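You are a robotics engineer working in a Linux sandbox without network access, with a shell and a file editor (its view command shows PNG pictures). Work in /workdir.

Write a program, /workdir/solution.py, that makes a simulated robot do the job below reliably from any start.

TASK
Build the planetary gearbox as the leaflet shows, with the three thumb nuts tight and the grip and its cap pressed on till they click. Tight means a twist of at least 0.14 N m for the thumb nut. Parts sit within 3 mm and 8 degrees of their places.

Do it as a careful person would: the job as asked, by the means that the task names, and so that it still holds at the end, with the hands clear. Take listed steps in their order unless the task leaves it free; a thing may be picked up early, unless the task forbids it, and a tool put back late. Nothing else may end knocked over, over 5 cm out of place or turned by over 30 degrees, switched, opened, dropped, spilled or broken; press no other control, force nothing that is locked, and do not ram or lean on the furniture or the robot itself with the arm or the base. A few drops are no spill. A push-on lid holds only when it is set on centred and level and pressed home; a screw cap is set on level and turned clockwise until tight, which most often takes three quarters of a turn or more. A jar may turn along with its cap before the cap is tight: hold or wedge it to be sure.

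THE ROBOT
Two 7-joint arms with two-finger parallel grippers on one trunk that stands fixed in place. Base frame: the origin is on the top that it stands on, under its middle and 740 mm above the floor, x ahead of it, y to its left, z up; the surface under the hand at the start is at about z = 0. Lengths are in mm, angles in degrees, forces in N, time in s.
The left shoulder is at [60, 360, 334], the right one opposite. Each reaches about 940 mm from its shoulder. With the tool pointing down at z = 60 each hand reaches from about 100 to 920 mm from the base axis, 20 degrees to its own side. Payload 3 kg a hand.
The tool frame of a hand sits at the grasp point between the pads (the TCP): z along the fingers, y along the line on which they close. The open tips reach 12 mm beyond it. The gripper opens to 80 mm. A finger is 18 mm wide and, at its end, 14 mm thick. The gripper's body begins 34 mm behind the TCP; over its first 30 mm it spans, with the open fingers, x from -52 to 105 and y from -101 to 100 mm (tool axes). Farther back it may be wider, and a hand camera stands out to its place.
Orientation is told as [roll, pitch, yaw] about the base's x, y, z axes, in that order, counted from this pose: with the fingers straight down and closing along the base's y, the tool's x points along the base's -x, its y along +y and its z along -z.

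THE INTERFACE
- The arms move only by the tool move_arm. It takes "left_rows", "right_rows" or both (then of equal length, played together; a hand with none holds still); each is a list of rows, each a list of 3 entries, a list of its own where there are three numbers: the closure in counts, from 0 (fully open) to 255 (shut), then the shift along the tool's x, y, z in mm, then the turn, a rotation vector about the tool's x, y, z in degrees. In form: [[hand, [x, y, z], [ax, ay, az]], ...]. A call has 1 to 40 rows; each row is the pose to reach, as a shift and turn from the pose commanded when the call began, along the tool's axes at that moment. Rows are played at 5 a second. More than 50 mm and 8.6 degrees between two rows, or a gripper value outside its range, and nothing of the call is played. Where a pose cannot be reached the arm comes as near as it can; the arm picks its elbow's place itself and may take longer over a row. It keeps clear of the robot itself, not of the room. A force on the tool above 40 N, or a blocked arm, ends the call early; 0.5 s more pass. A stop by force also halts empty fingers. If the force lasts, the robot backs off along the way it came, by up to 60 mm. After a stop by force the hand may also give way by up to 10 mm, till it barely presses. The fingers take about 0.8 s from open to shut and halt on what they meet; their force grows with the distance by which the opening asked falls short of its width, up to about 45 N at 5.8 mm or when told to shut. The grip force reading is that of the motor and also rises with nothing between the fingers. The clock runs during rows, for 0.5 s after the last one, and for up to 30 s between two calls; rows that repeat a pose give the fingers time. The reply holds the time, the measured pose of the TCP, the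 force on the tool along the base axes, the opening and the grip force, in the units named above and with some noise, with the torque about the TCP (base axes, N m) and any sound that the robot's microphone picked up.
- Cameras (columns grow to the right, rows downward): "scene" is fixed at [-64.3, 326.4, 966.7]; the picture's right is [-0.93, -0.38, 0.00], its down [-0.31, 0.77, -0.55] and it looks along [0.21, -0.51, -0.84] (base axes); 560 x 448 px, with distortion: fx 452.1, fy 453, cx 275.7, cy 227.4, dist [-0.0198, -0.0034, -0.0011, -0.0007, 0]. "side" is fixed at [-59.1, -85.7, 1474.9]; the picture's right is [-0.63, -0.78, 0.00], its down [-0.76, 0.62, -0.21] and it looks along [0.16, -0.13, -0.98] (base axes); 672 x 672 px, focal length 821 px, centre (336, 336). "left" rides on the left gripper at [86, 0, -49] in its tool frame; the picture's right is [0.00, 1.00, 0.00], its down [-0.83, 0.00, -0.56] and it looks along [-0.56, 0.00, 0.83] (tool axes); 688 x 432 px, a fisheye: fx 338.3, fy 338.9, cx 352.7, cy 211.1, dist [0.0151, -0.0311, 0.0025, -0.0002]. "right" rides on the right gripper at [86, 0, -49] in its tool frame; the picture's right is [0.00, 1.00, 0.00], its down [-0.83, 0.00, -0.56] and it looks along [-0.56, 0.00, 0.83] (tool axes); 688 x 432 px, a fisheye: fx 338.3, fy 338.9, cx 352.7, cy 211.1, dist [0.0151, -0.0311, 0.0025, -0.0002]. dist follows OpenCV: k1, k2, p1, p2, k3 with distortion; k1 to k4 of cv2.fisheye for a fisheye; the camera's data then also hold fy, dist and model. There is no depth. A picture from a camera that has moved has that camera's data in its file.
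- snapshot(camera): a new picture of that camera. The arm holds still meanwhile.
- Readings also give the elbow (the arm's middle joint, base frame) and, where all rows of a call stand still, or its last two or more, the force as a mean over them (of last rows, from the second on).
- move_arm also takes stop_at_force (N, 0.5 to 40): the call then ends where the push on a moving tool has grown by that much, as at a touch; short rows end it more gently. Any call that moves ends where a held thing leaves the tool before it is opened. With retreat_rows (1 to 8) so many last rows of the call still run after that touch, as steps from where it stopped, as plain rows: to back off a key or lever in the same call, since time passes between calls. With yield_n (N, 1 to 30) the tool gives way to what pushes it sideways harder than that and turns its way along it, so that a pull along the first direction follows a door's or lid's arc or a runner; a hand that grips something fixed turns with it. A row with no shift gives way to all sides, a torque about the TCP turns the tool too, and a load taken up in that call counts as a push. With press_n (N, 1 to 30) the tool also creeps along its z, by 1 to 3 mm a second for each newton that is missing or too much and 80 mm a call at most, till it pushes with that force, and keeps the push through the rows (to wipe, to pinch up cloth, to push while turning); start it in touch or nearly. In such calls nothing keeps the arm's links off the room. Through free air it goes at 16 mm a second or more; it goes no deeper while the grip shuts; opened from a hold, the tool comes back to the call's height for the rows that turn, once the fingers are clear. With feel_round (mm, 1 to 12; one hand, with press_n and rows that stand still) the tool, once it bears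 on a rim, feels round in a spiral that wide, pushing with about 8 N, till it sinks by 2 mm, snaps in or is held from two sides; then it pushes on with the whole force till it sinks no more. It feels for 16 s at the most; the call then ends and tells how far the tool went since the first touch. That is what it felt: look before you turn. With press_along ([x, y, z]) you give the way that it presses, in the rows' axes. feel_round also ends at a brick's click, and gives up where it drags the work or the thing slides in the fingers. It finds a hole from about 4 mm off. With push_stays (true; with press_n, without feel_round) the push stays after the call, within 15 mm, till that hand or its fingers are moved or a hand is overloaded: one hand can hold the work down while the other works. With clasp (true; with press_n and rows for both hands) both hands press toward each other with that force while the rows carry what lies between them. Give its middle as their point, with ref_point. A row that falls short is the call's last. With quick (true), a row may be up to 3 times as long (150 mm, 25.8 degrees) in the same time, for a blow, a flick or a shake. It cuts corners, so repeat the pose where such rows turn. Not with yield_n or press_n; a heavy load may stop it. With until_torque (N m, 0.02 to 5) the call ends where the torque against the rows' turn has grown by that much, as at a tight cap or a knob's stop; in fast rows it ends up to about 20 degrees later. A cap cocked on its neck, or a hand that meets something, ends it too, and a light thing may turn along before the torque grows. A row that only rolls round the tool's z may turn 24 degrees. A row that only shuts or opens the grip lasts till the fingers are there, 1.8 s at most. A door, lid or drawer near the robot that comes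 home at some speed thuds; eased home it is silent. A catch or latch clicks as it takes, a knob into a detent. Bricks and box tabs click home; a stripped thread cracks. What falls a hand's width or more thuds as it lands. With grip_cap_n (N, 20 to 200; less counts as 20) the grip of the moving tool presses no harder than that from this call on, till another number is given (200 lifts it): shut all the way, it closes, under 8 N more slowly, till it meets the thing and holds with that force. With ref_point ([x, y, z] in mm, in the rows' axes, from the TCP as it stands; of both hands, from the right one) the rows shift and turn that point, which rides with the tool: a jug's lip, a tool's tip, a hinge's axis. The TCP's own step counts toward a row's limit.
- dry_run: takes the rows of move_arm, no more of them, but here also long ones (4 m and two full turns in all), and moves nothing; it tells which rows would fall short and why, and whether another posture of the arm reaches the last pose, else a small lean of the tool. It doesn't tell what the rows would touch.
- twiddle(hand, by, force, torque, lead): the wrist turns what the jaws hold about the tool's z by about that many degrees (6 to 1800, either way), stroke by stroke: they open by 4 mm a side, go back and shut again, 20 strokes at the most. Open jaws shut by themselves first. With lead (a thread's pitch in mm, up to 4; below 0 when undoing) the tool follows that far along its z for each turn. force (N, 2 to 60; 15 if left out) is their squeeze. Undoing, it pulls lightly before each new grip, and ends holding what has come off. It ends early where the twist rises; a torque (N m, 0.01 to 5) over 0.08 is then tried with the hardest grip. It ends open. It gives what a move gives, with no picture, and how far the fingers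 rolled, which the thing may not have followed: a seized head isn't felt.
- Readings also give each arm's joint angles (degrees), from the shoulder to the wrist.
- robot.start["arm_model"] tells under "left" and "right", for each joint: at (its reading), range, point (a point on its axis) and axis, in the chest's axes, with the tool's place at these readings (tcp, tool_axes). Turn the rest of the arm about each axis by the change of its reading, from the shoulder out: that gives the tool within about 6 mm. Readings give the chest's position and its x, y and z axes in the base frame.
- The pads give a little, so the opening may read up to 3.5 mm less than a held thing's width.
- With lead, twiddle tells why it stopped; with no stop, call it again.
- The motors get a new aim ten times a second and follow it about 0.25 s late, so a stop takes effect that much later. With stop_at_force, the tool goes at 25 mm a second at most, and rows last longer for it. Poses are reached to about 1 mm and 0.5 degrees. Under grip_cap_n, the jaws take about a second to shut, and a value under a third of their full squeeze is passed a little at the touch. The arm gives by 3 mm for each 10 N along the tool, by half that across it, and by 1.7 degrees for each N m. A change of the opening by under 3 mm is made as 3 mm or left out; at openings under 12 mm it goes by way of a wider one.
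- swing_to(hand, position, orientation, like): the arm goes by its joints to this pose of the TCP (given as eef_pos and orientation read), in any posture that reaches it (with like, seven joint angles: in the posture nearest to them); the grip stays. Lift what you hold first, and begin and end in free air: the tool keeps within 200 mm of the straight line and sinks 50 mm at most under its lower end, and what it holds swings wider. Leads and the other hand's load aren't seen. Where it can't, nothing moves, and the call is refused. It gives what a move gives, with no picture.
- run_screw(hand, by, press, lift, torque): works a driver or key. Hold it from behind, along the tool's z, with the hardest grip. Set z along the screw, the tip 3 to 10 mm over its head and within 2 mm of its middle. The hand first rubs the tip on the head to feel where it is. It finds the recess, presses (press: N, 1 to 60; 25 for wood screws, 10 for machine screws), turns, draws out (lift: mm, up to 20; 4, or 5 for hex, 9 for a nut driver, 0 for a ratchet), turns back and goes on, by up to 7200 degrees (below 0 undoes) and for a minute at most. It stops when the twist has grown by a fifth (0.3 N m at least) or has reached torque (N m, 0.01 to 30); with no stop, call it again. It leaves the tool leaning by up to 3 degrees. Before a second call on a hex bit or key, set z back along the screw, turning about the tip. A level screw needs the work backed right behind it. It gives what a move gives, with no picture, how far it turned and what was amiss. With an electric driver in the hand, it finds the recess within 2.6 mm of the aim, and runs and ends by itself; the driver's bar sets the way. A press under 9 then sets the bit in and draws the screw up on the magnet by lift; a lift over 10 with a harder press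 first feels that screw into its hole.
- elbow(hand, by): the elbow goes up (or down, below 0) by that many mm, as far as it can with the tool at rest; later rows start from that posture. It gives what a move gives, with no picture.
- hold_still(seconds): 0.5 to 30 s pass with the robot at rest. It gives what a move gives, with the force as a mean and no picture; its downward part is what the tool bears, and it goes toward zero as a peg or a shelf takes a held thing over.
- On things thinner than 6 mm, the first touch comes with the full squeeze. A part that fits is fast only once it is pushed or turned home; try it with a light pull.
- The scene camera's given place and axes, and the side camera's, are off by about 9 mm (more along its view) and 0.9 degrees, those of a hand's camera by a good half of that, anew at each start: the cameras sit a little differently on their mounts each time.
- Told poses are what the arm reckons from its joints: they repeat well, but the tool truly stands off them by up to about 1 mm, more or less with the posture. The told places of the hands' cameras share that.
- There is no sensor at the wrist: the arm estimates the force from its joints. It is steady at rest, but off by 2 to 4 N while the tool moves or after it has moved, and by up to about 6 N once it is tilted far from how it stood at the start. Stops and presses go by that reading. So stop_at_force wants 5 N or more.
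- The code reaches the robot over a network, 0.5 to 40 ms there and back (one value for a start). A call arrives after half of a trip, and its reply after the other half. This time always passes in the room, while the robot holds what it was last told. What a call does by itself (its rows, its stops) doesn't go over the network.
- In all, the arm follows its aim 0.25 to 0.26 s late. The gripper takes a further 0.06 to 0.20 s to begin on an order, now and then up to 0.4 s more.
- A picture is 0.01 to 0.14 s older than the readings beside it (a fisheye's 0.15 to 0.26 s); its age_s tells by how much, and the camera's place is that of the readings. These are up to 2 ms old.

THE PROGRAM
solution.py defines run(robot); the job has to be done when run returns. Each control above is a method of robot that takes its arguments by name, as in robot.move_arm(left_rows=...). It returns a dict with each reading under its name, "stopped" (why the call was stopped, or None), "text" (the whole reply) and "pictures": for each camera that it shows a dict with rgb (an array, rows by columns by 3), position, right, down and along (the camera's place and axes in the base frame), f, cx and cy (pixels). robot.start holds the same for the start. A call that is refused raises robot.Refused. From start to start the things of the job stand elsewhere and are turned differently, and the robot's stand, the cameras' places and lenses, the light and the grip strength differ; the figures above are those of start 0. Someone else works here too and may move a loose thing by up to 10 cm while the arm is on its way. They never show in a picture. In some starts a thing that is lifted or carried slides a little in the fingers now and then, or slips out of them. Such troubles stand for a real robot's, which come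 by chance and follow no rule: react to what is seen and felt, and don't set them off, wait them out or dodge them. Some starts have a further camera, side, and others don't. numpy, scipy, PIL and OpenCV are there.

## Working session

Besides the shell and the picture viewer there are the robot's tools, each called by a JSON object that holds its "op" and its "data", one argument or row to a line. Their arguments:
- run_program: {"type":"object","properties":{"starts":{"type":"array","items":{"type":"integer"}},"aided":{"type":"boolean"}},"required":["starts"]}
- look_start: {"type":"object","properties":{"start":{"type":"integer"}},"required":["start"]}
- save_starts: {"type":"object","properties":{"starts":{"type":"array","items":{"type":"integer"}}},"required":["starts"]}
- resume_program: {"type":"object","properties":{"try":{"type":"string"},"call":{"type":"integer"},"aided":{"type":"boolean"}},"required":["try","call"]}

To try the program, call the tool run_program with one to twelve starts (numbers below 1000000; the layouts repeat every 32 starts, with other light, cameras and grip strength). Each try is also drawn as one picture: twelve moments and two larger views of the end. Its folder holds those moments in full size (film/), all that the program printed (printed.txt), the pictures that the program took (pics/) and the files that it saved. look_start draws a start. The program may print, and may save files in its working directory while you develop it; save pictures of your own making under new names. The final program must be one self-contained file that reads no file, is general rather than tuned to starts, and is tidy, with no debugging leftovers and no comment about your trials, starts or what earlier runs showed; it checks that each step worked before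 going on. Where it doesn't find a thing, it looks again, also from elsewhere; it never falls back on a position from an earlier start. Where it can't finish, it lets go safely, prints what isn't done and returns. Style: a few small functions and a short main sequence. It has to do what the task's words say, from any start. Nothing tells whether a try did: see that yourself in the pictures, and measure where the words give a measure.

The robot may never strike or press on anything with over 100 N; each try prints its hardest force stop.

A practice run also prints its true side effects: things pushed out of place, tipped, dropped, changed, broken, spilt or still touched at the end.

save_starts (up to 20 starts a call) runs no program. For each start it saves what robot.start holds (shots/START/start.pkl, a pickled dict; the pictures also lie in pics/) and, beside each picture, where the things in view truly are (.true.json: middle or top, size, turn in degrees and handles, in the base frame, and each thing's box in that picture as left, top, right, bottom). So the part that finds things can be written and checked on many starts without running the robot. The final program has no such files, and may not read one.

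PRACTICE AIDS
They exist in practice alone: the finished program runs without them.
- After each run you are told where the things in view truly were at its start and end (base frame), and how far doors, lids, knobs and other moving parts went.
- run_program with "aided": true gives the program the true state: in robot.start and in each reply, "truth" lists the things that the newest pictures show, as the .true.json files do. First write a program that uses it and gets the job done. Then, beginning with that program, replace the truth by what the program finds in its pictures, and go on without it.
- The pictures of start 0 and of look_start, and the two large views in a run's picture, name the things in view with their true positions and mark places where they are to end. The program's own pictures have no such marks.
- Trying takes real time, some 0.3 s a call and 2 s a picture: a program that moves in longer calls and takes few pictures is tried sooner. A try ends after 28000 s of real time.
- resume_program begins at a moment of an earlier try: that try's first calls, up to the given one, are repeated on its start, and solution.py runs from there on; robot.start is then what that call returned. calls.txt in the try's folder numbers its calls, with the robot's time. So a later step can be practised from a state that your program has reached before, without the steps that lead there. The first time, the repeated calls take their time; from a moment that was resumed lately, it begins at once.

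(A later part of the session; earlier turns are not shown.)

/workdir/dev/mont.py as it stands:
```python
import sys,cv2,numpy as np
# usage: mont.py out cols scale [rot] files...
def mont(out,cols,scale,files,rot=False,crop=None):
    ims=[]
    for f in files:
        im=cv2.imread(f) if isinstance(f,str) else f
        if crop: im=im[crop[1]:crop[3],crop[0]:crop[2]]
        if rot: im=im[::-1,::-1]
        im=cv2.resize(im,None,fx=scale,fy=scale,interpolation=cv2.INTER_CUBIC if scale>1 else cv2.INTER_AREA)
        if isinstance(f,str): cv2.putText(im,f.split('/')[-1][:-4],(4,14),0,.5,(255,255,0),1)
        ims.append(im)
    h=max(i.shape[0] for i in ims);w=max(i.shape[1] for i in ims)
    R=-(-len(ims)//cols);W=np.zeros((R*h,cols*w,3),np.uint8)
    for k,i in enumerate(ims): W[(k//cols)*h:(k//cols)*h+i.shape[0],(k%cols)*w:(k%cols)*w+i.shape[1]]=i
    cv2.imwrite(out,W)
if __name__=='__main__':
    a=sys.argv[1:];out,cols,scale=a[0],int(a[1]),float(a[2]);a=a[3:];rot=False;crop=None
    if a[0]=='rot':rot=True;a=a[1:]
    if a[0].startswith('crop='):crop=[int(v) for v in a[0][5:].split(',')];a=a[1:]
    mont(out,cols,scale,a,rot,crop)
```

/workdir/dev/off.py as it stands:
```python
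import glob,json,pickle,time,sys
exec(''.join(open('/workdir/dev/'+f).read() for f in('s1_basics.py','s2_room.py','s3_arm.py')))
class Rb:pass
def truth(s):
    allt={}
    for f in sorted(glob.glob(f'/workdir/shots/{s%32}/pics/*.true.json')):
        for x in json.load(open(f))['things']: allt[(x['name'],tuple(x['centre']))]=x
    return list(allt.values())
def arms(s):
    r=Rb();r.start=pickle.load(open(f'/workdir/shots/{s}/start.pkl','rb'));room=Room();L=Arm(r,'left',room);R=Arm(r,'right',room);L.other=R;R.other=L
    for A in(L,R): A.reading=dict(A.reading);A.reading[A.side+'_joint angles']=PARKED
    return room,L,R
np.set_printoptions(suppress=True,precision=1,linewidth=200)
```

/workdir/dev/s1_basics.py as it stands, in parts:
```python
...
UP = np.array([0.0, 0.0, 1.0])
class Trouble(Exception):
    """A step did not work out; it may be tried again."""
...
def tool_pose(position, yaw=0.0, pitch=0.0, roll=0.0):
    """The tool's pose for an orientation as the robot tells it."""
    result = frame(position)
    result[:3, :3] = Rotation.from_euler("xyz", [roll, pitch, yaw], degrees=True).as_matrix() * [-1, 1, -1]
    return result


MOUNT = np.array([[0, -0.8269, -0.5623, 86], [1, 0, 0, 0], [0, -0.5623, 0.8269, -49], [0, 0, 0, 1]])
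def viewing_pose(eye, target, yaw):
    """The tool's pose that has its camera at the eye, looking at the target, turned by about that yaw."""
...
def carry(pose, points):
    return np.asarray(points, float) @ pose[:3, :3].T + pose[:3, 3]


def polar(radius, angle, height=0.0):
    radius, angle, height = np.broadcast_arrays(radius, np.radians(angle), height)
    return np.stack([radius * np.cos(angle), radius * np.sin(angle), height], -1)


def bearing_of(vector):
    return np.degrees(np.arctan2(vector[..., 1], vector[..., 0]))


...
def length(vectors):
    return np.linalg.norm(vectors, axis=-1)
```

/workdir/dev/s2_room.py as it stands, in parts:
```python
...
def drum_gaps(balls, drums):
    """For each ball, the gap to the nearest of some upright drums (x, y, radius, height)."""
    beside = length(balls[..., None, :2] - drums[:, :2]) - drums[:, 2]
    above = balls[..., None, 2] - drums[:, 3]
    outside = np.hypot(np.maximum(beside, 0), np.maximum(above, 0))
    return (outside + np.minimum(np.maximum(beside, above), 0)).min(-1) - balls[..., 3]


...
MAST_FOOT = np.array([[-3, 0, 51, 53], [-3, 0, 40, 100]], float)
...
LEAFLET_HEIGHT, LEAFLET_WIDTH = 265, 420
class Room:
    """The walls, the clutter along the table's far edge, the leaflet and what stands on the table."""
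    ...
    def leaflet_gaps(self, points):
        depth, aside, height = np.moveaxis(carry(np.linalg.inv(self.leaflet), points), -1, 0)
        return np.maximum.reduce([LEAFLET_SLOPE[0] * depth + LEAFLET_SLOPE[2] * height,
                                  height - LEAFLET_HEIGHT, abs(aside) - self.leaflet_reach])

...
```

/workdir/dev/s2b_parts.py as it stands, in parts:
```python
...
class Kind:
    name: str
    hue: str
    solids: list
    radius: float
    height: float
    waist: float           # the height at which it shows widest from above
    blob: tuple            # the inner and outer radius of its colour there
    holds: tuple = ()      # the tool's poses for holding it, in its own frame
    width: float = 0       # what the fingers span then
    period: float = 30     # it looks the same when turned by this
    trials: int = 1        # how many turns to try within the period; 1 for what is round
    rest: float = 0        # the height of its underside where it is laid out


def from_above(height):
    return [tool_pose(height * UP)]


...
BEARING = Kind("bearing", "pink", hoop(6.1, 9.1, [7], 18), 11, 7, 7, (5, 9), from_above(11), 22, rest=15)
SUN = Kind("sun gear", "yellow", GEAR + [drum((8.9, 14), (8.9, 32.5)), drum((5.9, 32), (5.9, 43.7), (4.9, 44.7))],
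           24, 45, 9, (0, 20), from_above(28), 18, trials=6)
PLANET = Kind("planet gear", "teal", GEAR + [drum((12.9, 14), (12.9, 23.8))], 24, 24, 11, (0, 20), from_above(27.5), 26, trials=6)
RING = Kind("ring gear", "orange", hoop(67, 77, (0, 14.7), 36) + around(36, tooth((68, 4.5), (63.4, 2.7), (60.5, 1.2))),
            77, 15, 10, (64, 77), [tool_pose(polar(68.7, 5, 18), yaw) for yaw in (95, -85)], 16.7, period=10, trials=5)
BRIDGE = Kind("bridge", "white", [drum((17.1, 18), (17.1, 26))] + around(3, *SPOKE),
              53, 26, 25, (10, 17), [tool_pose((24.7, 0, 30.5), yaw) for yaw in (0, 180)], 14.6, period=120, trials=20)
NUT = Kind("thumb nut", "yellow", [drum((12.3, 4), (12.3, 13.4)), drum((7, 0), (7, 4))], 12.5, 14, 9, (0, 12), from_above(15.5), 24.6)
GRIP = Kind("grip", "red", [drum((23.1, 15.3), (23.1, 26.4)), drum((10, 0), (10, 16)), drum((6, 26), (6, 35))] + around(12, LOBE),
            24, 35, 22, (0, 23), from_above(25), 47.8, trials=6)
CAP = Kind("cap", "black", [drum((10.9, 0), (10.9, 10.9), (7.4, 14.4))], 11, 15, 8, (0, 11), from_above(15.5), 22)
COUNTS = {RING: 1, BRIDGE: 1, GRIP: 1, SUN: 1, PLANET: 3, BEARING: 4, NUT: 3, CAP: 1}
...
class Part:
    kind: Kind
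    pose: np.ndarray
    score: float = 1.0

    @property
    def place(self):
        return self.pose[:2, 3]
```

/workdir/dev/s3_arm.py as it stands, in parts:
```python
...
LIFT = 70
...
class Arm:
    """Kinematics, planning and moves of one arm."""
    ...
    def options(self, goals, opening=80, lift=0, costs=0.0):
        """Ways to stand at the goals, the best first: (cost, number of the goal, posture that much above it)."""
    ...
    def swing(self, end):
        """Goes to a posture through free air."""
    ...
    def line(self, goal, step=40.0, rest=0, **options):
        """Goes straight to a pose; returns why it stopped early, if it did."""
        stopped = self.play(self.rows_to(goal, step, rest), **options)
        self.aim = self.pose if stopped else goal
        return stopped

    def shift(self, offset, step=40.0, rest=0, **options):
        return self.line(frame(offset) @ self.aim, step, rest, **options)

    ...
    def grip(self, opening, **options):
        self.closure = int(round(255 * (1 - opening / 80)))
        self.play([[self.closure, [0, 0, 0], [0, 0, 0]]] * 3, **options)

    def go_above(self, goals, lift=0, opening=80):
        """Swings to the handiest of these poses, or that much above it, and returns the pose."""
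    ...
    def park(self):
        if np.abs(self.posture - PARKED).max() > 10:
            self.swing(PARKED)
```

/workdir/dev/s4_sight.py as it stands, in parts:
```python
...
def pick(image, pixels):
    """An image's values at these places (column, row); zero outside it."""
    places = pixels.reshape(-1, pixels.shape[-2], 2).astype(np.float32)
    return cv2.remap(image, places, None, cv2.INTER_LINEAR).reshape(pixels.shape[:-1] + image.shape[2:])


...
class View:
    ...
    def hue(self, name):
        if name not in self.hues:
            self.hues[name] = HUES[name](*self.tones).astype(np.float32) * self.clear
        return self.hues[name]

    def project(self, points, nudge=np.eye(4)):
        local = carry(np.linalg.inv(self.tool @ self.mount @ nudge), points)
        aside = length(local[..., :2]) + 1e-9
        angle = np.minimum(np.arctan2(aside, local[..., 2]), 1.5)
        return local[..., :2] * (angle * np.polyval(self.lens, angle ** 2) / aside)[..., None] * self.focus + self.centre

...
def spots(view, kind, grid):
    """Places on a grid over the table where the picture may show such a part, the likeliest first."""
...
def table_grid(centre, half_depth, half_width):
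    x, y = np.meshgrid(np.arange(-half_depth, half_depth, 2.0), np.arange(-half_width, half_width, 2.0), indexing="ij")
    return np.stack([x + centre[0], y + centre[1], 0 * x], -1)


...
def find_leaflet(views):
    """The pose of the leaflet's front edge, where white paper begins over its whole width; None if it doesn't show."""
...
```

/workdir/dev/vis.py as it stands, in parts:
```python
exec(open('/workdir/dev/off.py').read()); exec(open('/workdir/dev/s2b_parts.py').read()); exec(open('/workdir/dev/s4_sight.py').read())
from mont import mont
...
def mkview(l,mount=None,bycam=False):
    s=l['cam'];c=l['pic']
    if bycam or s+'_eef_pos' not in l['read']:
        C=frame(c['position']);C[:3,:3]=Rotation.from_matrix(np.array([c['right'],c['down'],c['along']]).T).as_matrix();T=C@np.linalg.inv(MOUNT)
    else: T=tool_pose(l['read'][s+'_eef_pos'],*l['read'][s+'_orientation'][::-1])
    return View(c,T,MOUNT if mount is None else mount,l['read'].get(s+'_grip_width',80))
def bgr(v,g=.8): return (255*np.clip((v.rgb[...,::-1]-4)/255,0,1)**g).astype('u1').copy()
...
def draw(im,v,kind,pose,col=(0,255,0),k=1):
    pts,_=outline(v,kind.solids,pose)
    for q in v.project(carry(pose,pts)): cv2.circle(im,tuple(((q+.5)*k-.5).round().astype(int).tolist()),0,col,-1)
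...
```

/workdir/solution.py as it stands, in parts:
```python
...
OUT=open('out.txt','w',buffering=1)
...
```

```bash
cd /workdir/dev; cat > s5_bench.py <<'E'


# ---------------------------------------------------------------- the table and what lies on it

POSTS = polar(42, [0, 120, 240])
OUTLOOKS = [  # for the right hand, mirrored for the left: the eye, what it looks at, the yaw
    ((350, -230, 420), (350, -230, 0), 0), ((190, 70, 380), (140, 90, 0), 15), ((280, -540, 400), (220, -540, 0), -45),
    ((470, -150, 330), (470, -150, 0), 30), ((430, -450, 330), (430, -450, 0), -30), ((250, -130, 280), (150, -130, 0), 60),
    ((130, -640, 330), (60, -540, 0), -80), ((330, -340, 260), (230, -340, 0), 0)]


def turned(pose, period):
    """The poses in which a part looks just the same."""
    return [pose @ frame(rotvec=yaw * UP) for yaw in np.arange(0, 360, period)]


class Bench:
    """Knows the two arms, the base, the loose parts and the parts that are built in."""

    def __init__(self, robot):
        self.room = Room()
        self.arms = [Arm(robot, side, self.room) for side in ("right", "left")]
        self.arms[0].other, self.arms[1].other = self.arms[::-1]
        self.base = None
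        self.loose, self.built, self.pegs = [], [], []

    # ---- obstacles

    def mind(self, but=None, building=False):
        """Tells the room what stands on the table, but for one part; when building, the base's plate doesn't count."""
        drums = [(*place, 26, 6) for place in self.pegs] + [(*place, 7, 21) for place in self.pegs]
        for part in self.loose + [Part(part.kind, self.base @ part.pose) for part in self.built]:
            drums += [(*carry(part.pose, (x, y, 0))[:2], radius, part.pose[2, 3] + height)
                      for x, y, radius, height in part.kind.drums]
        drums += [(*post[:2], 4, 60) for post in carry(self.base, POSTS)]
        if not building:
            drums += [(*self.base[:2, 3], 86, 15)] + [(*lug[:2], 13, 7) for lug in carry(self.base, polar(94, [45, 135, 225, 315]))]
        drums = np.array(drums)
        if but is not None:
            drums = drums[length(drums[:, :2] - but.place) > max(4, length(np.array(but.kind.drums)[:, :2]).max() + 4)]
        self.room.drums = drums

    def lies_free(self, kind, place):
        """Whether a part could lie here: on the table, off the base, the leaflet and the robot."""
        feet = np.vstack([MAST_FOOT] + [arm.foot for arm in self.arms])
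        return (-70 < place[0] < 680 and abs(place[1] - self.base[1, 3]) < 650 and length(place - self.base[:2, 3]) > 88
                and self.room.leaflet_gaps(np.r_[place, 0]) > 0 and drum_gaps(np.r_[place, 0, 0], feet) > 0)

    # ---- looking

    def notice(self, view, centre, reach, kinds=COUNTS):
        """Notes the loose parts that a picture shows round a place, and returns them."""
        grid, noticed = table_grid(centre, *reach), []
        for kind in kinds:
            places = [place for place in spots(view, kind, grid) if self.lies_free(kind, place[:2])]
            for place in places[:COUNTS[kind] + 4]:
                part = locate(view, kind, frame(place))
                if part.score > 0.62 and not any(overlap(part, other) for other in noticed + self.loose if other.kind is not kind):
                    part.distance = length(view.tool[:3, 3] - place)
                    noticed.append(part)
        for part in noticed:
            same = [other for other in self.loose if other.kind is part.kind and length(other.place - part.place) < 18]
            if all(part.distance < other.distance + 60 or part.distance < 200 for other in same):
                self.loose = [other for other in self.loose if other not in same] + [part]
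        return [part for part in noticed if part in self.loose]

    def missing(self):
        return [kind for kind, count in COUNTS.items() if sum(part.kind is kind for part in self.loose + self.built) < count]

    def outlook(self, arm, number):
        """A picture of the table from high up, or None where the arm can't take it."""
        eye, target, yaw = OUTLOOKS[number]
        side = np.array([1, 1 if arm.side == "right" else -1, 1])
        eye, target = eye * side, target * side
        eye[1] = min(eye[1], self.room.wall - 230)
        arm.other.park()
        try:
            arm.go_above([viewing_pose(eye, target, side[1] * yaw + turn) for turn in (0, 15, -15)])
            return arm.look()
        except Trouble:
            return None

    def find_base(self):
        for number in (0, 3, 1, 5):
            for arm in self.arms:
                view = self.outlook(arm, number)
                places = spots(view, BASE, table_grid((340, 0), 220, 420)) if view else []
                for base in (locate(view, BASE, frame(place), 25, 10) for place in places[:3]):
                    if base.score > 0.7:
                        self.base = frame([*base.place, 0], bearing_of(base.pose[:3, 0]) * UP)
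                        self.room.wall = base.place[1] + 850
                        return self.mind()
        raise Trouble("the base is not to be seen")

    def calibrate(self, arm):
        """Finds how the camera sits on the hand, and the base as this arm reckons, from pictures all round the base."""
        arm.other.park()
        heading, views = bearing_of(self.base[:3, 3] - arm.shoulder), []
        for turn, lean in ((0, 0), (45, 22), (85, 0), (-60, 0), (-100, 22), (-150, 0)):
            goals = [frame(self.base[:3, 3] + 10 * UP, (heading + turn + more) * UP) @ frame(rotvec=(0, lean, 0)) @ tool_pose(125 * UP)
                     for more in (0, -12, 12)]
            if arm.options(goals):
                arm.go_above(goals)
                views.append(arm.look())
        rough = max((locate(view, BASE, self.base, 30, 10) for view in views), key=lambda part: part.score).pose
        pose, shares = fit(views, BASE, frame([*rough[:2, 3], 0], bearing_of(rough[:3, 0]) * UP), [20, 20, 3, 0, 0, 3],
                           (40, 20, 10, 5, 3, 2), mount_slack=[6, 6, 6, 1, 1, 1])
        if len(views) < 4 or np.median(shares) < 0.7:
            raise Trouble(f"the {arm.side} camera's pictures of the base don't agree")
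        arm.mount = views[0].mount
        arm.base = self.base = max(turned(pose, 90), key=lambda base: sum(
            pick(view.hue("steel"), view.project(carry(base, POSTS + 57 * UP))).sum() for view in views))
        self.mind()

    def survey(self):
        """Finds the base, the leaflet and the parts."""
        for arm in self.arms:
            arm.shift((-30, 0, 70))
            arm.park()
        self.find_base()
        views = []
        for arm in self.arms:
            self.calibrate(arm)
            views += [view for view in (self.outlook(arm, number) for number in (1, 0, 2)) if view]
        leaflet = find_leaflet(views)
        if leaflet is not None:
            self.room.leaflet, self.room.leaflet_reach = leaflet, LEAFLET_WIDTH / 2 + 15
        for view in views:
            self.notice(view, (300, self.base[1, 3]), (380, 660))
        self.search(range(3, len(OUTLOOKS)))
        self.pegs = [part.place for part in self.loose if part.kind is BEARING]

    def search(self, numbers):
        """Looks from these outlooks till no part is missing."""
        for arm in self.arms:
            for number in numbers:
                view = self.outlook(arm, number) if self.missing() else None
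                if view:
                    self.notice(view, (300, self.base[1, 3]), (380, 660), self.missing())


def overlap(part, other):
    """Whether a part would lie within a thing of the same look: a nut in the sun gear, a cap in a bearing's shadow."""
    gap = length(part.place - other.place)
    return (part.kind, other.kind) in ((NUT, SUN), (CAP, BEARING), (BEARING, GRIP)) and gap < 30
E
python3 - <<'E'
s=open('/workdir/dev/s2b_parts.py').read()
s=s.replace('''    rest: float = 0        # the height of its underside where it is laid out
''','''    rest: float = 0        # the height of its underside where it is laid out
    drums: tuple = ()      # upright drums (x, y, radius, height) that enclose it

    def __post_init__(self):
        self.drums = self.drums or [(0, 0, self.radius, self.height)]
''')
s=s.replace("from_above(28), 18, trials=6)","from_above(28), 18, trials=6, drums=[(0, 0, 24, 14), (0, 0, 9, 45)])")
s=s.replace("from_above(27.5), 26, trials=6)","from_above(27.5), 26, trials=6,\n              drums=[(0, 0, 24, 14), (0, 0, 13, 24)])")
s=s.replace("period=10, trials=5)","period=10, trials=5,\n            drums=[(x, y, 10, 15) for x, y, _ in polar(68.5, np.arange(0, 360, 10))])")
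s=s.replace("period=120, trials=20)","period=120, trials=20,\n              drums=[(0, 0, 17, 26)] + [(x, y, 11, 26) for r in (24, 42) for x, y, _ in polar(r, [0, 120, 240])])")
s=s.replace("47.8, trials=6)","47.8, trials=6, drums=[(0, 0, 24, 27), (0, 0, 6, 35)])")
s=s.replace("    score: float = 1.0\n","    score: float = 1.0\n    distance: float = 0.0  # from which it was seen\n")
open('/workdir/dev/s2b_parts.py','w').write(s)
E
cat > s6_work.py <<'E'


# ---------------------------------------------------------------- picking up

def bulk(kind, held):
    """Balls round a held part, in the tool's frame."""
    balls = [(x, y, z, radius) for x, y, radius, height in kind.drums for z in (radius * 0.6, max(height - radius, radius * 0.6))]
    return np.c_[carry(held, np.array(balls)[:, :3]), np.array(balls)[:, 3]]


def best_grasp(bench, parts, seat, arms):
    """The arm, part, hold and tool pose that suit both the part's place and its seat best; None if there is none."""
    found = []
    for arm in arms:
        for hold in parts[0].kind.holds:
            kind = parts[0].kind
            bench.mind(building=True)
            placings = arm.options([pose @ hold for pose in turned(arm.base @ seat, kind.period)], kind.width + 8, LIFT)
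            for part in parts if placings else []:
                bench.mind(but=part)
                goals = [pose @ hold for pose in turned(part.pose, kind.period)]
                for cost, number, _ in arm.options(goals, kind.width + 12, LIFT)[:1]:
                    found.append((cost + placings[0][0] + 0.5 * arm.is_parked, arm, part, hold, goals[number]))
    bench.mind()
    return min(found, key=lambda option: option[0])[1:] if found else None


def approach(bench, kind, seat):
    """Brings a hand over a loose part of this kind and looks at it from there."""
    for _ in range(6):
        parts = [part for part in bench.loose if part.kind is kind]
        if not parts:
            bench.search(range(len(OUTLOOKS)))
            continue
        with bench.one_arm_at_a_time():
            grasp = best_grasp(bench, parts, seat, bench.arms)
        if grasp is None:
            raise Trouble(f"no hand can take the {kind.name}")
        arm, part, hold, goal = grasp
        arm.other.park()
        arm.grip(kind.width + 12)
        bench.mind(but=part)
        posture = arm.options([goal], kind.width + 12, LIFT)[0][2]
        bench.mind()
        arm.swing(posture)
        view = arm.look()
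        bench.loose.remove(part)
        for seen in bench.notice(view, part.place, (150, 150)):
            if seen.kind is kind and length(seen.place - part.place) < 10:
                return arm, seen, hold, view
    raise Trouble(f"the {kind.name} is not to be found")


def nearest_hold(arm, part, hold):
    """The pose for this hold that needs the least turn of the hand."""
    if part.kind.trials == 1:
        return frame(part.pose[:3, 3], bearing_of(-arm.aim[:3, 0]) * UP) @ hold
    return min((pose @ hold for pose in turned(part.pose, part.kind.period)), key=lambda goal: length(goal[:3, 0] - arm.aim[:3, 0]))


def pick_up(bench, kind, seat):
    """Takes a part of this kind; returns the arm and the part's pose in the tool's frame."""
    arm, part, hold, view = approach(bench, kind, seat)
    goal = nearest_hold(arm, part, hold)
    arm.line(frame((kind.height + 16 - hold[2, 3]) * UP) @ goal)
    if arm.line(goal, 8, stop_at_force=12):
        raise Trouble("the fingers met something")
    slack = [5, 5, 1, 0, 0, 5 * (kind.trials > 1)]
    pose, shares = fit([view, arm.look()], kind, part.pose, slack)
    arm.grip(0)
    gripped = arm.look()
    pose, shares = fit([gripped], kind, pose, [1, 1, 0, 0, 0, 5 * (kind.trials > 1)])
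    held = np.linalg.inv(gripped.tool) @ pose
    bench.loose.remove(part)
    arm.shift(LIFT * UP)
    arm.load = bulk(kind, held)
    return arm, held
E
cat > devlib.py <<'E'


import pickle, time, contextlib
np.set_printoptions(suppress=True,precision=2,linewidth=250)
LOG=[];OUT=open('out.txt','w',buffering=1);STATE={}
def say(*a): print(*a,file=OUT)
def six(T): return np.r_[T[:3,3],Rotation.from_matrix(T[:3,:3]).as_rotvec(degrees=True)]
def save(): pickle.dump(LOG,open('log.pkl','wb'))
def show(arm,tag=''):
    g=lambda n:arm.reading[arm.side+'_'+n]
    ex={k:v for k,v in arm.reading.items() if not k.startswith(('left','right','chest')) and k not in('text','pictures','clock','truth','arm_model') and v}
    say(f'#{STATE.get("n")} {arm.side[0]} {tag} t{arm.reading["clock"]}',g('eef_pos'),g('orientation'),'F',g('wrist_force'),'Mz',g('moment')[2],'w',g('grip_width'),str(ex)[:330] if ex else '')
class Spy:
    def __init__(s,robot): s._r=robot; STATE['n']=0
    def __getattr__(s,name):
        f=getattr(s._r,name)
        if name in('start','Refused'): return f
        def call(**k):
            STATE['n']+=1; r=f(**k)
            if name=='snapshot': STATE['pic']=r['pictures'][k['camera']]
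            elif name!='dry_run':
                opts={a:b for a,b in k.items() if not a.endswith('rows') and a not in('like','position','orientation','hand','seconds')}
                side=k.get('hand') or ('left' if 'left_rows' in k else 'right')
                if name!='hold_still' and (opts or r.get('stopped') or name not in('swing_to',)):
                    a=type('A',(),dict(side=side,reading=r));show(a,name[:5]+' '+' '.join(f'{x}={y}' for x,y in opts.items()))
                    if name=='twiddle' or 'feel_round' in k or 'sound' in r['text'].lower(): say('      TEXT',[l for l in r['text'].split('\n') if not l.startswith(('left','right','chest','clock'))])
            return r
        return call
_look=Arm.look
def look(s):
    import inspect
    try: return _look(s)
    finally: LOG.append(dict(tag=inspect.stack()[1].function,n=STATE['n'],cam=s.side,pic=STATE['pic'],mount=s.mount,base=s.base,read={k:v for k,v in s.reading.items() if k not in('pictures','text')}));say(f'#{STATE["n"]} picture {len(LOG)-1} {LOG[-1]["tag"]}')
Arm.look=look
_fit=fit
def fit(views,kind,pose,slack,*a,**k):
    import inspect
    p,q=_fit(views,kind,pose,slack,*a,**k);who=[f.function for f in inspect.stack()[1:3]]
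    if who[1] not in('notice','<genexpr>'):
        say('   fit',who[0],kind.name,'at',p[:3,3],'yaw %.1f'%bearing_of(p[:3,0]),'tilt',np.degrees(p[:2,2]),'moved',p[:3,3]-pose[:3,3],'in tool',carry(np.linalg.inv(views[-1].tool),p[:3,3]),'share',q)
        if LOG: LOG[-1].setdefault('fits',[]).append((kind.name,p))
    return p,q
def report(bench):
    for a in bench.arms: say(a.side,'mount',six(np.linalg.inv(MOUNT)@a.mount),'base',six(a.base))
    say('leaflet',six(bench.room.leaflet))
    for p in bench.loose: say(p.kind.name,p.pose[:3,3],'%.2f %.0f'%(p.score,p.distance))
E
cat > e7.py <<'E'
def run(robot):
    bench=Bench(Spy(robot))
    try:
        bench.survey(); report(bench); print('missing',[k.name for k in bench.missing()],len(bench.loose))
    finally: save()
E
cat > mk.sh <<'E'
#!/bin/bash
cd /workdir/dev; cat s1_basics.py s2_room.py s2b_parts.py s3_arm.py s4_sight.py s5_bench.py s6_work.py "$@" > /workdir/solution.py
E
./mk.sh devlib.py e7.py; python3 -c "exec(open('/workdir/solution.py').read())"; rm -f out.txt
```

```text
(no output)
```

{"op": "run_program", "data": {
  "starts": [23,47,48,39,53,63]
}}

```text
start 23: the program ran to its end; ended at 91 s after 73 calls; force stops 0; side effects: none; picture: runs/010_start23/film.png
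truly, at the start (base frame, mm): skate bearing middle [231.0, -149.0, 19.0], turned -87.0 degrees; skate bearing middle [234.0, -185.0, 19.0], turned -87.0 degrees; skate bearing middle [236.0, -221.0, 19.0], turned -87.0 degrees; skate bearing middle [238.0, -257.0, 19.0], turned -87.0 degrees; sun gear middle [334.0, -269.0, 23.0], turned 57.0 degrees; planet gear middle [425.0, -339.0, 12.0], turned -56.0 degrees; planet gear middle [144.0, -151.0, 12.0], turned -130.0 degrees; planet gear middle [459.0, -170.0, 12.0], turned 49.0 degrees; ring gear middle [166.0, 101.0, 8.0], turned 71.0 degrees; three-armed bridge middle [371.0, 364.0, 13.0], turned 26.0 degrees; thumb nut middle [474.0, 123.0, 7.0], turned -44.0 degrees; thumb nut middle [389.0, 257.0, 7.0], turned -110.0 degrees; thumb nut middle [315.0, 234.0, 7.0], turned 90.0 degrees; hand grip middle [363.0, -128.0, 18.0], turned -161.0 degrees; centre cap middle [293.0, -188.0, 8.0], turned -140.0 degrees; gearbox leaflet middle [624.0, -6.0, 133.0], turned -89.0 degrees
truly, at the end (base frame, mm): skate bearing middle [231.0, -149.0, 19.0], turned -87.0 degrees; skate bearing middle [234.0, -185.0, 19.0], turned -87.0 degrees; skate bearing middle [236.0, -221.0, 19.0], turned -87.0 degrees; skate bearing middle [238.0, -257.0, 19.0], turned -87.0 degrees; sun gear middle [334.0, -269.0, 23.0], turned 57.0 degrees; planet gear middle [425.0, -339.0, 12.0], turned -56.0 degrees; planet gear middle [144.0, -151.0, 12.0], turned -130.0 degrees; planet gear middle [459.0, -170.0, 12.0], turned 49.0 degrees; ring gear middle [166.0, 101.0, 8.0], turned 71.0 degrees; three-armed bridge middle [371.0, 364.0, 13.0], turned 26.0 degrees; thumb nut middle [474.0, 123.0, 7.0], turned -44.0 degrees; thumb nut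 middle [389.0, 257.0, 7.0], turned -110.0 degrees; thumb nut middle [315.0, 234.0, 7.0], turned 90.0 degrees; hand grip middle [363.0, -128.0, 18.0], turned -161.0 degrees; centre cap middle [293.0, -188.0, 8.0], turned -140.0 degrees
missing [] 15

start 47: the program crashed; ended at 44 s after 35 calls; force stops 0; side effects: none; picture: runs/010_start47/film.png
truly, at the start (base frame, mm): skate bearing middle [191.0, -95.0, 19.0], turned -94.0 degrees; skate bearing middle [188.0, -131.0, 19.0], turned -94.0 degrees; skate bearing middle [186.0, -167.0, 19.0], turned -94.0 degrees; skate bearing middle [183.0, -203.0, 19.0], turned -94.0 degrees; sun gear middle [69.0, 141.0, 23.0], turned 144.0 degrees; planet gear middle [358.0, -186.0, 12.0], turned 103.0 degrees; planet gear middle [360.0, -94.0, 12.0], turned 123.0 degrees; planet gear middle [54.0, -202.0, 12.0], turned 174.0 degrees; ring gear middle [257.0, 282.0, 8.0], turned -7.0 degrees; three-armed bridge middle [468.0, 303.0, 13.0], turned -65.0 degrees; thumb nut middle [100.0, 225.0, 7.0], turned -169.0 degrees; thumb nut middle [307.0, 414.0, 7.0], turned -132.0 degrees; thumb nut middle [439.0, 433.0, 7.0], turned 157.0 degrees; hand grip middle [76.0, -106.0, 18.0], turned -65.0 degrees; centre cap middle [164.0, -273.0, 8.0], turned -162.0 degrees; gearbox leaflet middle [569.0, -15.0, 133.0], turned -87.0 degrees
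truly, at the end (base frame, mm): skate bearing middle [191.0, -95.0, 19.0], turned -94.0 degrees; skate bearing middle [188.0, -131.0, 19.0], turned -94.0 degrees; skate bearing middle [186.0, -167.0, 19.0], turned -94.0 degrees; skate bearing middle [183.0, -203.0, 19.0], turned -94.0 degrees; sun gear middle [69.0, 141.0, 23.0], turned 144.0 degrees; planet gear middle [358.0, -186.0, 12.0], turned 103.0 degrees; planet gear middle [360.0, -94.0, 12.0], turned 123.0 degrees; planet gear middle [54.0, -202.0, 12.0], turned 174.0 degrees; ring gear middle [257.0, 282.0, 8.0], turned -7.0 degrees; three-armed bridge middle [468.0, 303.0, 13.0], turned -65.0 degrees; thumb nut middle [100.0, 225.0, 7.0], turned -169.0 degrees; thumb nut middle [307.0, 414.0, 7.0], turned -132.0 degrees; thumb nut middle [439.0, 433.0, 7.0], turned 157.0 degrees; hand grip middle [76.0, -106.0, 18.0], turned -65.0 degrees; centre cap middle [164.0, -273.0, 8.0], turned -162.0 degrees; bearing holder middle [187.0, -149.0, 10.0], turned -94.0 degrees
Traceback (most recent call last):
  File "solution.py", line 931, in run
    bench.survey(); report(bench); print('missing',[k.name for k in bench.missing()],len(bench.loose))
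    ~~~~~~~~~~~~^^
  File "solution.py", line 782, in survey
    self.calibrate(arm)
    ~~~~~~~~~~~~~~^^^^^
  File "solution.py", line 768, in calibrate
    raise Trouble(f"the {arm.side} camera's pictures of the base don't agree")
<run_path>.Trouble: the right camera's pictures of the base don't agree

start 48: the program ran to its end; ended at 91 s after 73 calls; force stops 0; side effects: none; picture: runs/010_start48/film.png
truly, at the start (base frame, mm): skate bearing middle [252.0, -343.0, 19.0], turned -89.0 degrees; skate bearing middle [252.0, -379.0, 19.0], turned -89.0 degrees; skate bearing middle [253.0, -415.0, 19.0], turned -89.0 degrees; skate bearing middle [253.0, -451.0, 19.0], turned -89.0 degrees; sun gear middle [387.0, -490.0, 23.0], turned 58.0 degrees; planet gear middle [455.0, -392.0, 12.0], turned 59.0 degrees; planet gear middle [474.0, -487.0, 12.0], turned 156.0 degrees; planet gear middle [193.0, -208.0, 12.0], turned 53.0 degrees; ring gear middle [184.0, -59.0, 8.0], turned 17.0 degrees; three-armed bridge middle [385.0, 10.0, 13.0], turned -124.0 degrees; thumb nut middle [289.0, 168.0, 7.0], turned -35.0 degrees; thumb nut middle [156.0, 146.0, 7.0], turned 149.0 degrees; thumb nut middle [374.0, 187.0, 7.0], turned -143.0 degrees; hand grip middle [54.0, -510.0, 18.0], turned -113.0 degrees; centre cap middle [172.0, -368.0, 8.0], turned 114.0 degrees; gearbox leaflet middle [630.0, -234.0, 133.0], turned -89.0 degrees
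truly, at the end (base frame, mm): skate bearing middle [252.0, -343.0, 19.0], turned -89.0 degrees; skate bearing middle [252.0, -379.0, 19.0], turned -89.0 degrees; skate bearing middle [253.0, -415.0, 19.0], turned -89.0 degrees; skate bearing middle [253.0, -451.0, 19.0], turned -89.0 degrees; sun gear middle [387.0, -490.0, 23.0], turned 58.0 degrees; planet gear middle [455.0, -392.0, 12.0], turned 59.0 degrees; planet gear middle [474.0, -487.0, 12.0], turned 156.0 degrees; planet gear middle [193.0, -208.0, 12.0], turned 53.0 degrees; ring gear middle [184.0, -59.0, 8.0], turned 17.0 degrees; three-armed bridge middle [385.0, 10.0, 13.0], turned -124.0 degrees; thumb nut middle [289.0, 168.0, 7.0], turned -35.0 degrees; thumb nut middle [156.0, 146.0, 7.0], turned 149.0 degrees; thumb nut middle [374.0, 187.0, 7.0], turned -143.0 degrees; hand grip middle [54.0, -510.0, 18.0], turned -113.0 degrees; centre cap middle [172.0, -368.0, 8.0], turned 114.0 degrees
missing [] 15

start 39: the program crashed; ended at 76 s after 62 calls; force stops 0; side effects: none; picture: runs/010_start39/film.png
truly, at the start (base frame, mm): skate bearing middle [177.0, -68.0, 19.0], turned -74.0 degrees; skate bearing middle [187.0, -102.0, 19.0], turned -74.0 degrees; skate bearing middle [197.0, -137.0, 19.0], turned -74.0 degrees; skate bearing middle [207.0, -171.0, 19.0], turned -74.0 degrees; sun gear middle [218.0, 12.0, 23.0], turned -122.0 degrees; planet gear middle [353.0, -108.0, 12.0], turned 178.0 degrees; planet gear middle [453.0, -236.0, 12.0], turned 147.0 degrees; planet gear middle [352.0, -23.0, 12.0], turned -136.0 degrees; ring gear middle [213.0, 345.0, 8.0], turned -14.0 degrees; three-armed bridge middle [429.0, 225.0, 13.0], turned -16.0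 degrees; thumb nut middle [57.0, 467.0, 7.0], turned 18.0 degrees; thumb nut middle [434.0, 522.0, 7.0], turned -180.0 degrees; thumb nut middle [425.0, 423.0, 7.0], turned -86.0 degrees; hand grip middle [264.0, -277.0, 18.0], turned -165.0 degrees; centre cap middle [276.0, -157.0, 8.0], turned 80.0 degrees; notebook middle [620.0, 580.0, 7.0], turned -12.0 degrees
truly, at the end (base frame, mm): skate bearing middle [177.0, -68.0, 19.0], turned -74.0 degrees; skate bearing middle [187.0, -102.0, 19.0], turned -74.0 degrees; skate bearing middle [197.0, -137.0, 19.0], turned -74.0 degrees; skate bearing middle [207.0, -171.0, 19.0], turned -74.0 degrees; sun gear middle [218.0, 12.0, 23.0], turned -122.0 degrees; planet gear middle [353.0, -108.0, 12.0], turned 178.0 degrees; planet gear middle [453.0, -236.0, 12.0], turned 147.0 degrees; planet gear middle [352.0, -23.0, 12.0], turned -136.0 degrees; ring gear middle [213.0, 345.0, 8.0], turned -14.0 degrees; three-armed bridge middle [429.0, 225.0, 13.0], turned -16.0 degrees; thumb nut middle [57.0, 467.0, 7.0], turned 18.0 degrees; thumb nut middle [434.0, 522.0, 7.0], turned -180.0 degrees; thumb nut middle [425.0, 423.0, 7.0], turned -86.0 degrees; hand grip middle [264.0, -277.0, 18.0], turned -165.0 degrees; centre cap middle [276.0, -157.0, 8.0], turned 80.0 degrees; gearbox leaflet middle [634.0, 100.0, 133.0], turned -90.0 degrees
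Traceback (most recent call last):
  File "solution.py", line 931, in run
    bench.survey(); report(bench); print('missing',[k.name for k in bench.missing()],len(bench.loose))
    ~~~~~~~~~~~~^^
  File "solution.py", line 782, in survey
    self.calibrate(arm)
    ~~~~~~~~~~~~~~^^^^^
  File "solution.py", line 768, in calibrate
    raise Trouble(f"the {arm.side} camera's pictures of the base don't agree")
<run_path>.Trouble: the left camera's pictures of the base don't agree

start 53: the program crashed; ended at 76 s after 62 calls; force stops 0; side effects: none; picture: runs/010_start53/film.png
truly, at the start (base frame, mm): skate bearing middle [245.0, -26.0, 19.0], turned -61.0 degrees; skate bearing middle [263.0, -57.0, 19.0], turned -61.0 degrees; skate bearing middle [280.0, -89.0, 19.0], turned -61.0 degrees; skate bearing middle [297.0, -121.0, 19.0], turned -61.0 degrees; sun gear middle [173.0, 118.0, 23.0], turned 12.0 degrees; planet gear middle [95.0, 42.0, 12.0], turned -65.0 degrees; planet gear middle [190.0, -221.0, 12.0], turned 127.0 degrees; planet gear middle [458.0, -97.0, 12.0], turned -1.0 degrees; ring gear middle [274.0, 319.0, 8.0], turned 59.0 degrees; three-armed bridge middle [457.0, 270.0, 13.0], turned -80.0 degrees; thumb nut middle [298.0, 514.0, 7.0], turned 17.0 degrees; thumb nut middle [111.0, 461.0, 7.0], turned -2.0 degrees; thumb nut middle [548.0, 321.0, 7.0], turned 175.0 degrees; hand grip middle [398.0, -202.0, 18.0], turned 140.0 degrees; centre cap middle [452.0, 117.0, 8.0], turned 100.0 degrees; gearbox leaflet middle [620.0, 27.0, 133.0], turned -90.0 degrees
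truly, at the end (base frame, mm): skate bearing middle [245.0, -26.0, 19.0], turned -61.0 degrees; skate bearing middle [263.0, -57.0, 19.0], turned -61.0 degrees; skate bearing middle [280.0, -89.0, 19.0], turned -61.0 degrees; skate bearing middle [297.0, -121.0, 19.0], turned -61.0 degrees; sun gear middle [173.0, 118.0, 23.0], turned 12.0 degrees; planet gear middle [95.0, 42.0, 12.0], turned -65.0 degrees; planet gear middle [190.0, -221.0, 12.0], turned 127.0 degrees; planet gear middle [458.0, -97.0, 12.0], turned -1.0 degrees; ring gear middle [274.0, 319.0, 8.0], turned 59.0 degrees; three-armed bridge middle [457.0, 270.0, 13.0], turned -80.0 degrees; thumb nut middle [298.0, 514.0, 7.0], turned 17.0 degrees; thumb nut middle [111.0, 461.0, 7.0], turned -2.0 degrees; thumb nut middle [548.0, 321.0, 7.0], turned 175.0 degrees; hand grip middle [398.0, -202.0, 18.0], turned 140.0 degrees; centre cap middle [452.0, 117.0, 8.0], turned 100.0 degrees; bearing holder middle [271.0, -73.0, 10.0], turned -61.0 degrees
Traceback (most recent call last):
  File "solution.py", line 931, in run
    bench.survey(); report(bench); print('missing',[k.name for k in bench.missing()],len(bench.loose))
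    ~~~~~~~~~~~~^^
  File "solution.py", line 782, in survey
    self.calibrate(arm)
    ~~~~~~~~~~~~~~^^^^^
  File "solution.py", line 768, in calibrate
    raise Trouble(f"the {arm.side} camera's pictures of the base don't agree")
<run_path>.Trouble: the left camera's pictures of the base don't agree

start 63: the program ran to its end; ended at 91 s after 75 calls; force stops 0; side effects: none; picture: runs/010_start63/film.png
truly, at the start (base frame, mm): skate bearing middle [219.0, -217.0, 19.0], turned -92.0 degrees; skate bearing middle [218.0, -253.0, 19.0], turned -92.0 degrees; skate bearing middle [217.0, -289.0, 19.0], turned -92.0 degrees; skate bearing middle [215.0, -325.0, 19.0], turned -92.0 degrees; sun gear middle [314.0, -159.0, 23.0], turned -161.0 degrees; planet gear middle [117.0, -107.0, 12.0], turned -107.0 degrees; planet gear middle [300.0, -254.0, 12.0], turned 117.0 degrees; planet gear middle [275.0, -436.0, 12.0], turned -38.0 degrees; ring gear middle [252.0, 179.0, 8.0], turned 71.0 degrees; three-armed bridge middle [311.0, 439.0, 13.0], turned -7.0 degrees; thumb nut middle [276.0, 313.0, 7.0], turned 51.0 degrees; thumb nut middle [119.0, 239.0, 7.0], turned 123.0 degrees; thumb nut middle [453.0, 235.0, 7.0], turned -100.0 degrees; hand grip middle [433.0, -39.0, 18.0], turned 89.0 degrees; centre cap middle [18.0, -256.0, 8.0], turned 120.0 degrees; gearbox leaflet middle [582.0, 6.0, 133.0], turned -91.0 degrees
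truly, at the end (base frame, mm): skate bearing middle [219.0, -217.0, 19.0], turned -92.0 degrees; skate bearing middle [218.0, -253.0, 19.0], turned -92.0 degrees; skate bearing middle [217.0, -289.0, 19.0], turned -92.0 degrees; skate bearing middle [215.0, -325.0, 19.0], turned -92.0 degrees; sun gear middle [314.0, -159.0, 23.0], turned -161.0 degrees; planet gear middle [117.0, -107.0, 12.0], turned -107.0 degrees; planet gear middle [300.0, -254.0, 12.0], turned 117.0 degrees; planet gear middle [275.0, -436.0, 12.0], turned -38.0 degrees; ring gear middle [252.0, 179.0, 8.0], turned 71.0 degrees; three-armed bridge middle [311.0, 439.0, 13.0], turned -7.0 degrees; thumb nut middle [276.0, 313.0, 7.0], turned 51.0 degrees; thumb nut middle [119.0, 239.0, 7.0], turned 123.0 degrees; thumb nut middle [453.0, 235.0, 7.0], turned -100.0 degrees; hand grip middle [433.0, -39.0, 18.0], turned 89.0 degrees; centre cap middle [18.0, -256.0, 8.0], turned 120.0 degrees; notebook middle [570.0, 430.0, 7.0], turned -12.0 degrees
missing [] 15
```

```bash
cd /workdir/dev
for s in 23 47 48 39 53 63; do echo $s; grep -h "fit calibrate\|mount" ../runs/010_start$s/out.txt | cut -c1-200; done; python3 - <<'E'
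exec(open('vis.py').read())
ims=[]
for s,side in((47,'right'),(39,'left'),(53,'left')):
    L=[l for l in pickle.load(open(f'../runs/010_start{s}/log.pkl','rb')) if l['tag']=='calibrate' and l['cam']==side]
    for l in L:
        v=mkview(l);im=bgr(v);draw(im,v,BASE,L[-1]['fits'][-1][1]);ims.append(im)
    ims+=[im*0]*(6-len(L))
mont('/tmp/m1.png',6,.48,ims)
E
```

```text
23
   fit calibrate base at [340.16   0.94  -0.15] yaw -0.0 tilt [0. 0.] moved [-5.05 -2.09 -0.15] in tool [ -3.08  -3.27 135.44] share [0.99 0.86 0.85 0.98 0.88 0.66]
   fit calibrate base at [340.28  -0.31   0.26] yaw -0.6 tilt [0. 0.] moved [-5.31 -2.31  0.26] in tool [  0.31   1.67 134.44] share [0.97 0.9  0.98 0.71 0.8  0.68]
right mount [-2.63  0.19  4.74  0.66 -0.05 -0.79] base [340.16   0.94  -0.15   0.     0.    -0.01]
left mount [ 0.37 -2.06 -1.16  1.13 -0.17  0.16] base [340.28  -0.31   0.26   0.     0.    -0.62]
47
   fit calibrate base at [290.55  49.91   0.36] yaw 64.6 tilt [0. 0.] moved [-8.27 -0.87  0.36] in tool [-11.28   3.44 134.63] share [0.61 0.53 0.5  0.66 0.59 0.5 ]
48
   fit calibrate base at [ 339.77 -200.08   -0.55] yaw 82.7 tilt [0. 0.] moved [-6.69 -8.5  -0.55] in tool [  0.47   3.13 135.44] share [0.76 0.75 0.73 0.7  0.71 0.57]
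   fit calibrate base at [ 340.09 -200.25   -0.42] yaw 0.7 tilt [0. 0.] moved [-1.87  6.06 -0.42] in tool [ -0.18  -0.6  135.12] share [0.97 0.97 0.96 0.79 0.95 0.91]
right mount [-1.86  5.01 13.25  1.01 -0.01 -0.86] base [ 339.77 -200.08   -0.55    0.      0.     -7.33]
left mount [  1.17   0.33 -10.22   0.73   0.18  -0.62] base [ 340.09 -200.25   -0.42    0.      0.      0.68]
39
   fit calibrate base at [340.13 100.11  -0.8 ] yaw 0.3 tilt [0. 0.] moved [-5.44  2.23 -0.8 ] in tool [  0.08  -4.14 135.99] share [0.99 0.87 0.72 0.99 0.9  0.62]
   fit calibrate base at [340.24  99.92   0.54] yaw 48.8 tilt [0. 0.] moved [ 3.74 12.76  0.54] in tool [ -0.43   0.31 133.46] share [0.63 0.6  0.67 0.49 0.49 0.52]
53
   fit calibrate base at [339.9  100.06  -0.05] yaw -0.2 tilt [0. 0.] moved [-11.44   4.06  -0.05] in tool [ 10.76 -10.19 134.75] share [0.98 0.91 0.93 0.97 0.88 0.7 ]
   fit calibrate base at [339.79  99.91   0.2 ] yaw 66.4 tilt [0. 0.] moved [-11.15 -10.09   0.2 ] in tool [  0.15  -0.58 134.8 ] share [0.65 0.55 0.68 0.5  0.53 0.59]
63
   fit calibrate base at [289.96 -50.06  -0.3 ] yaw -0.1 tilt [0. 0.] moved [-2.09 -3.79 -0.3 ] in tool [ -4.54  -2.55 135.42] share [0.99 0.82 0.79 0.97 0.84 0.63]
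   fit calibrate base at [290.29 -49.63  -0.32] yaw 0.3 tilt [0. 0.] moved [ 2.92  2.16 -0.32] in tool [  0.46  -0.25 135.12] share [0.95 0.84 0.97 0.63 0.75 0.71]
right mount [-3.02  1.29  1.02  1.3  -0.15 -0.11] base [289.96 -50.06  -0.3    0.     0.    -0.09]
left mount [0.57 6.28 1.71 0.92 0.25 0.09] base [290.29 -49.63  -0.32   0.     0.     0.28]
```

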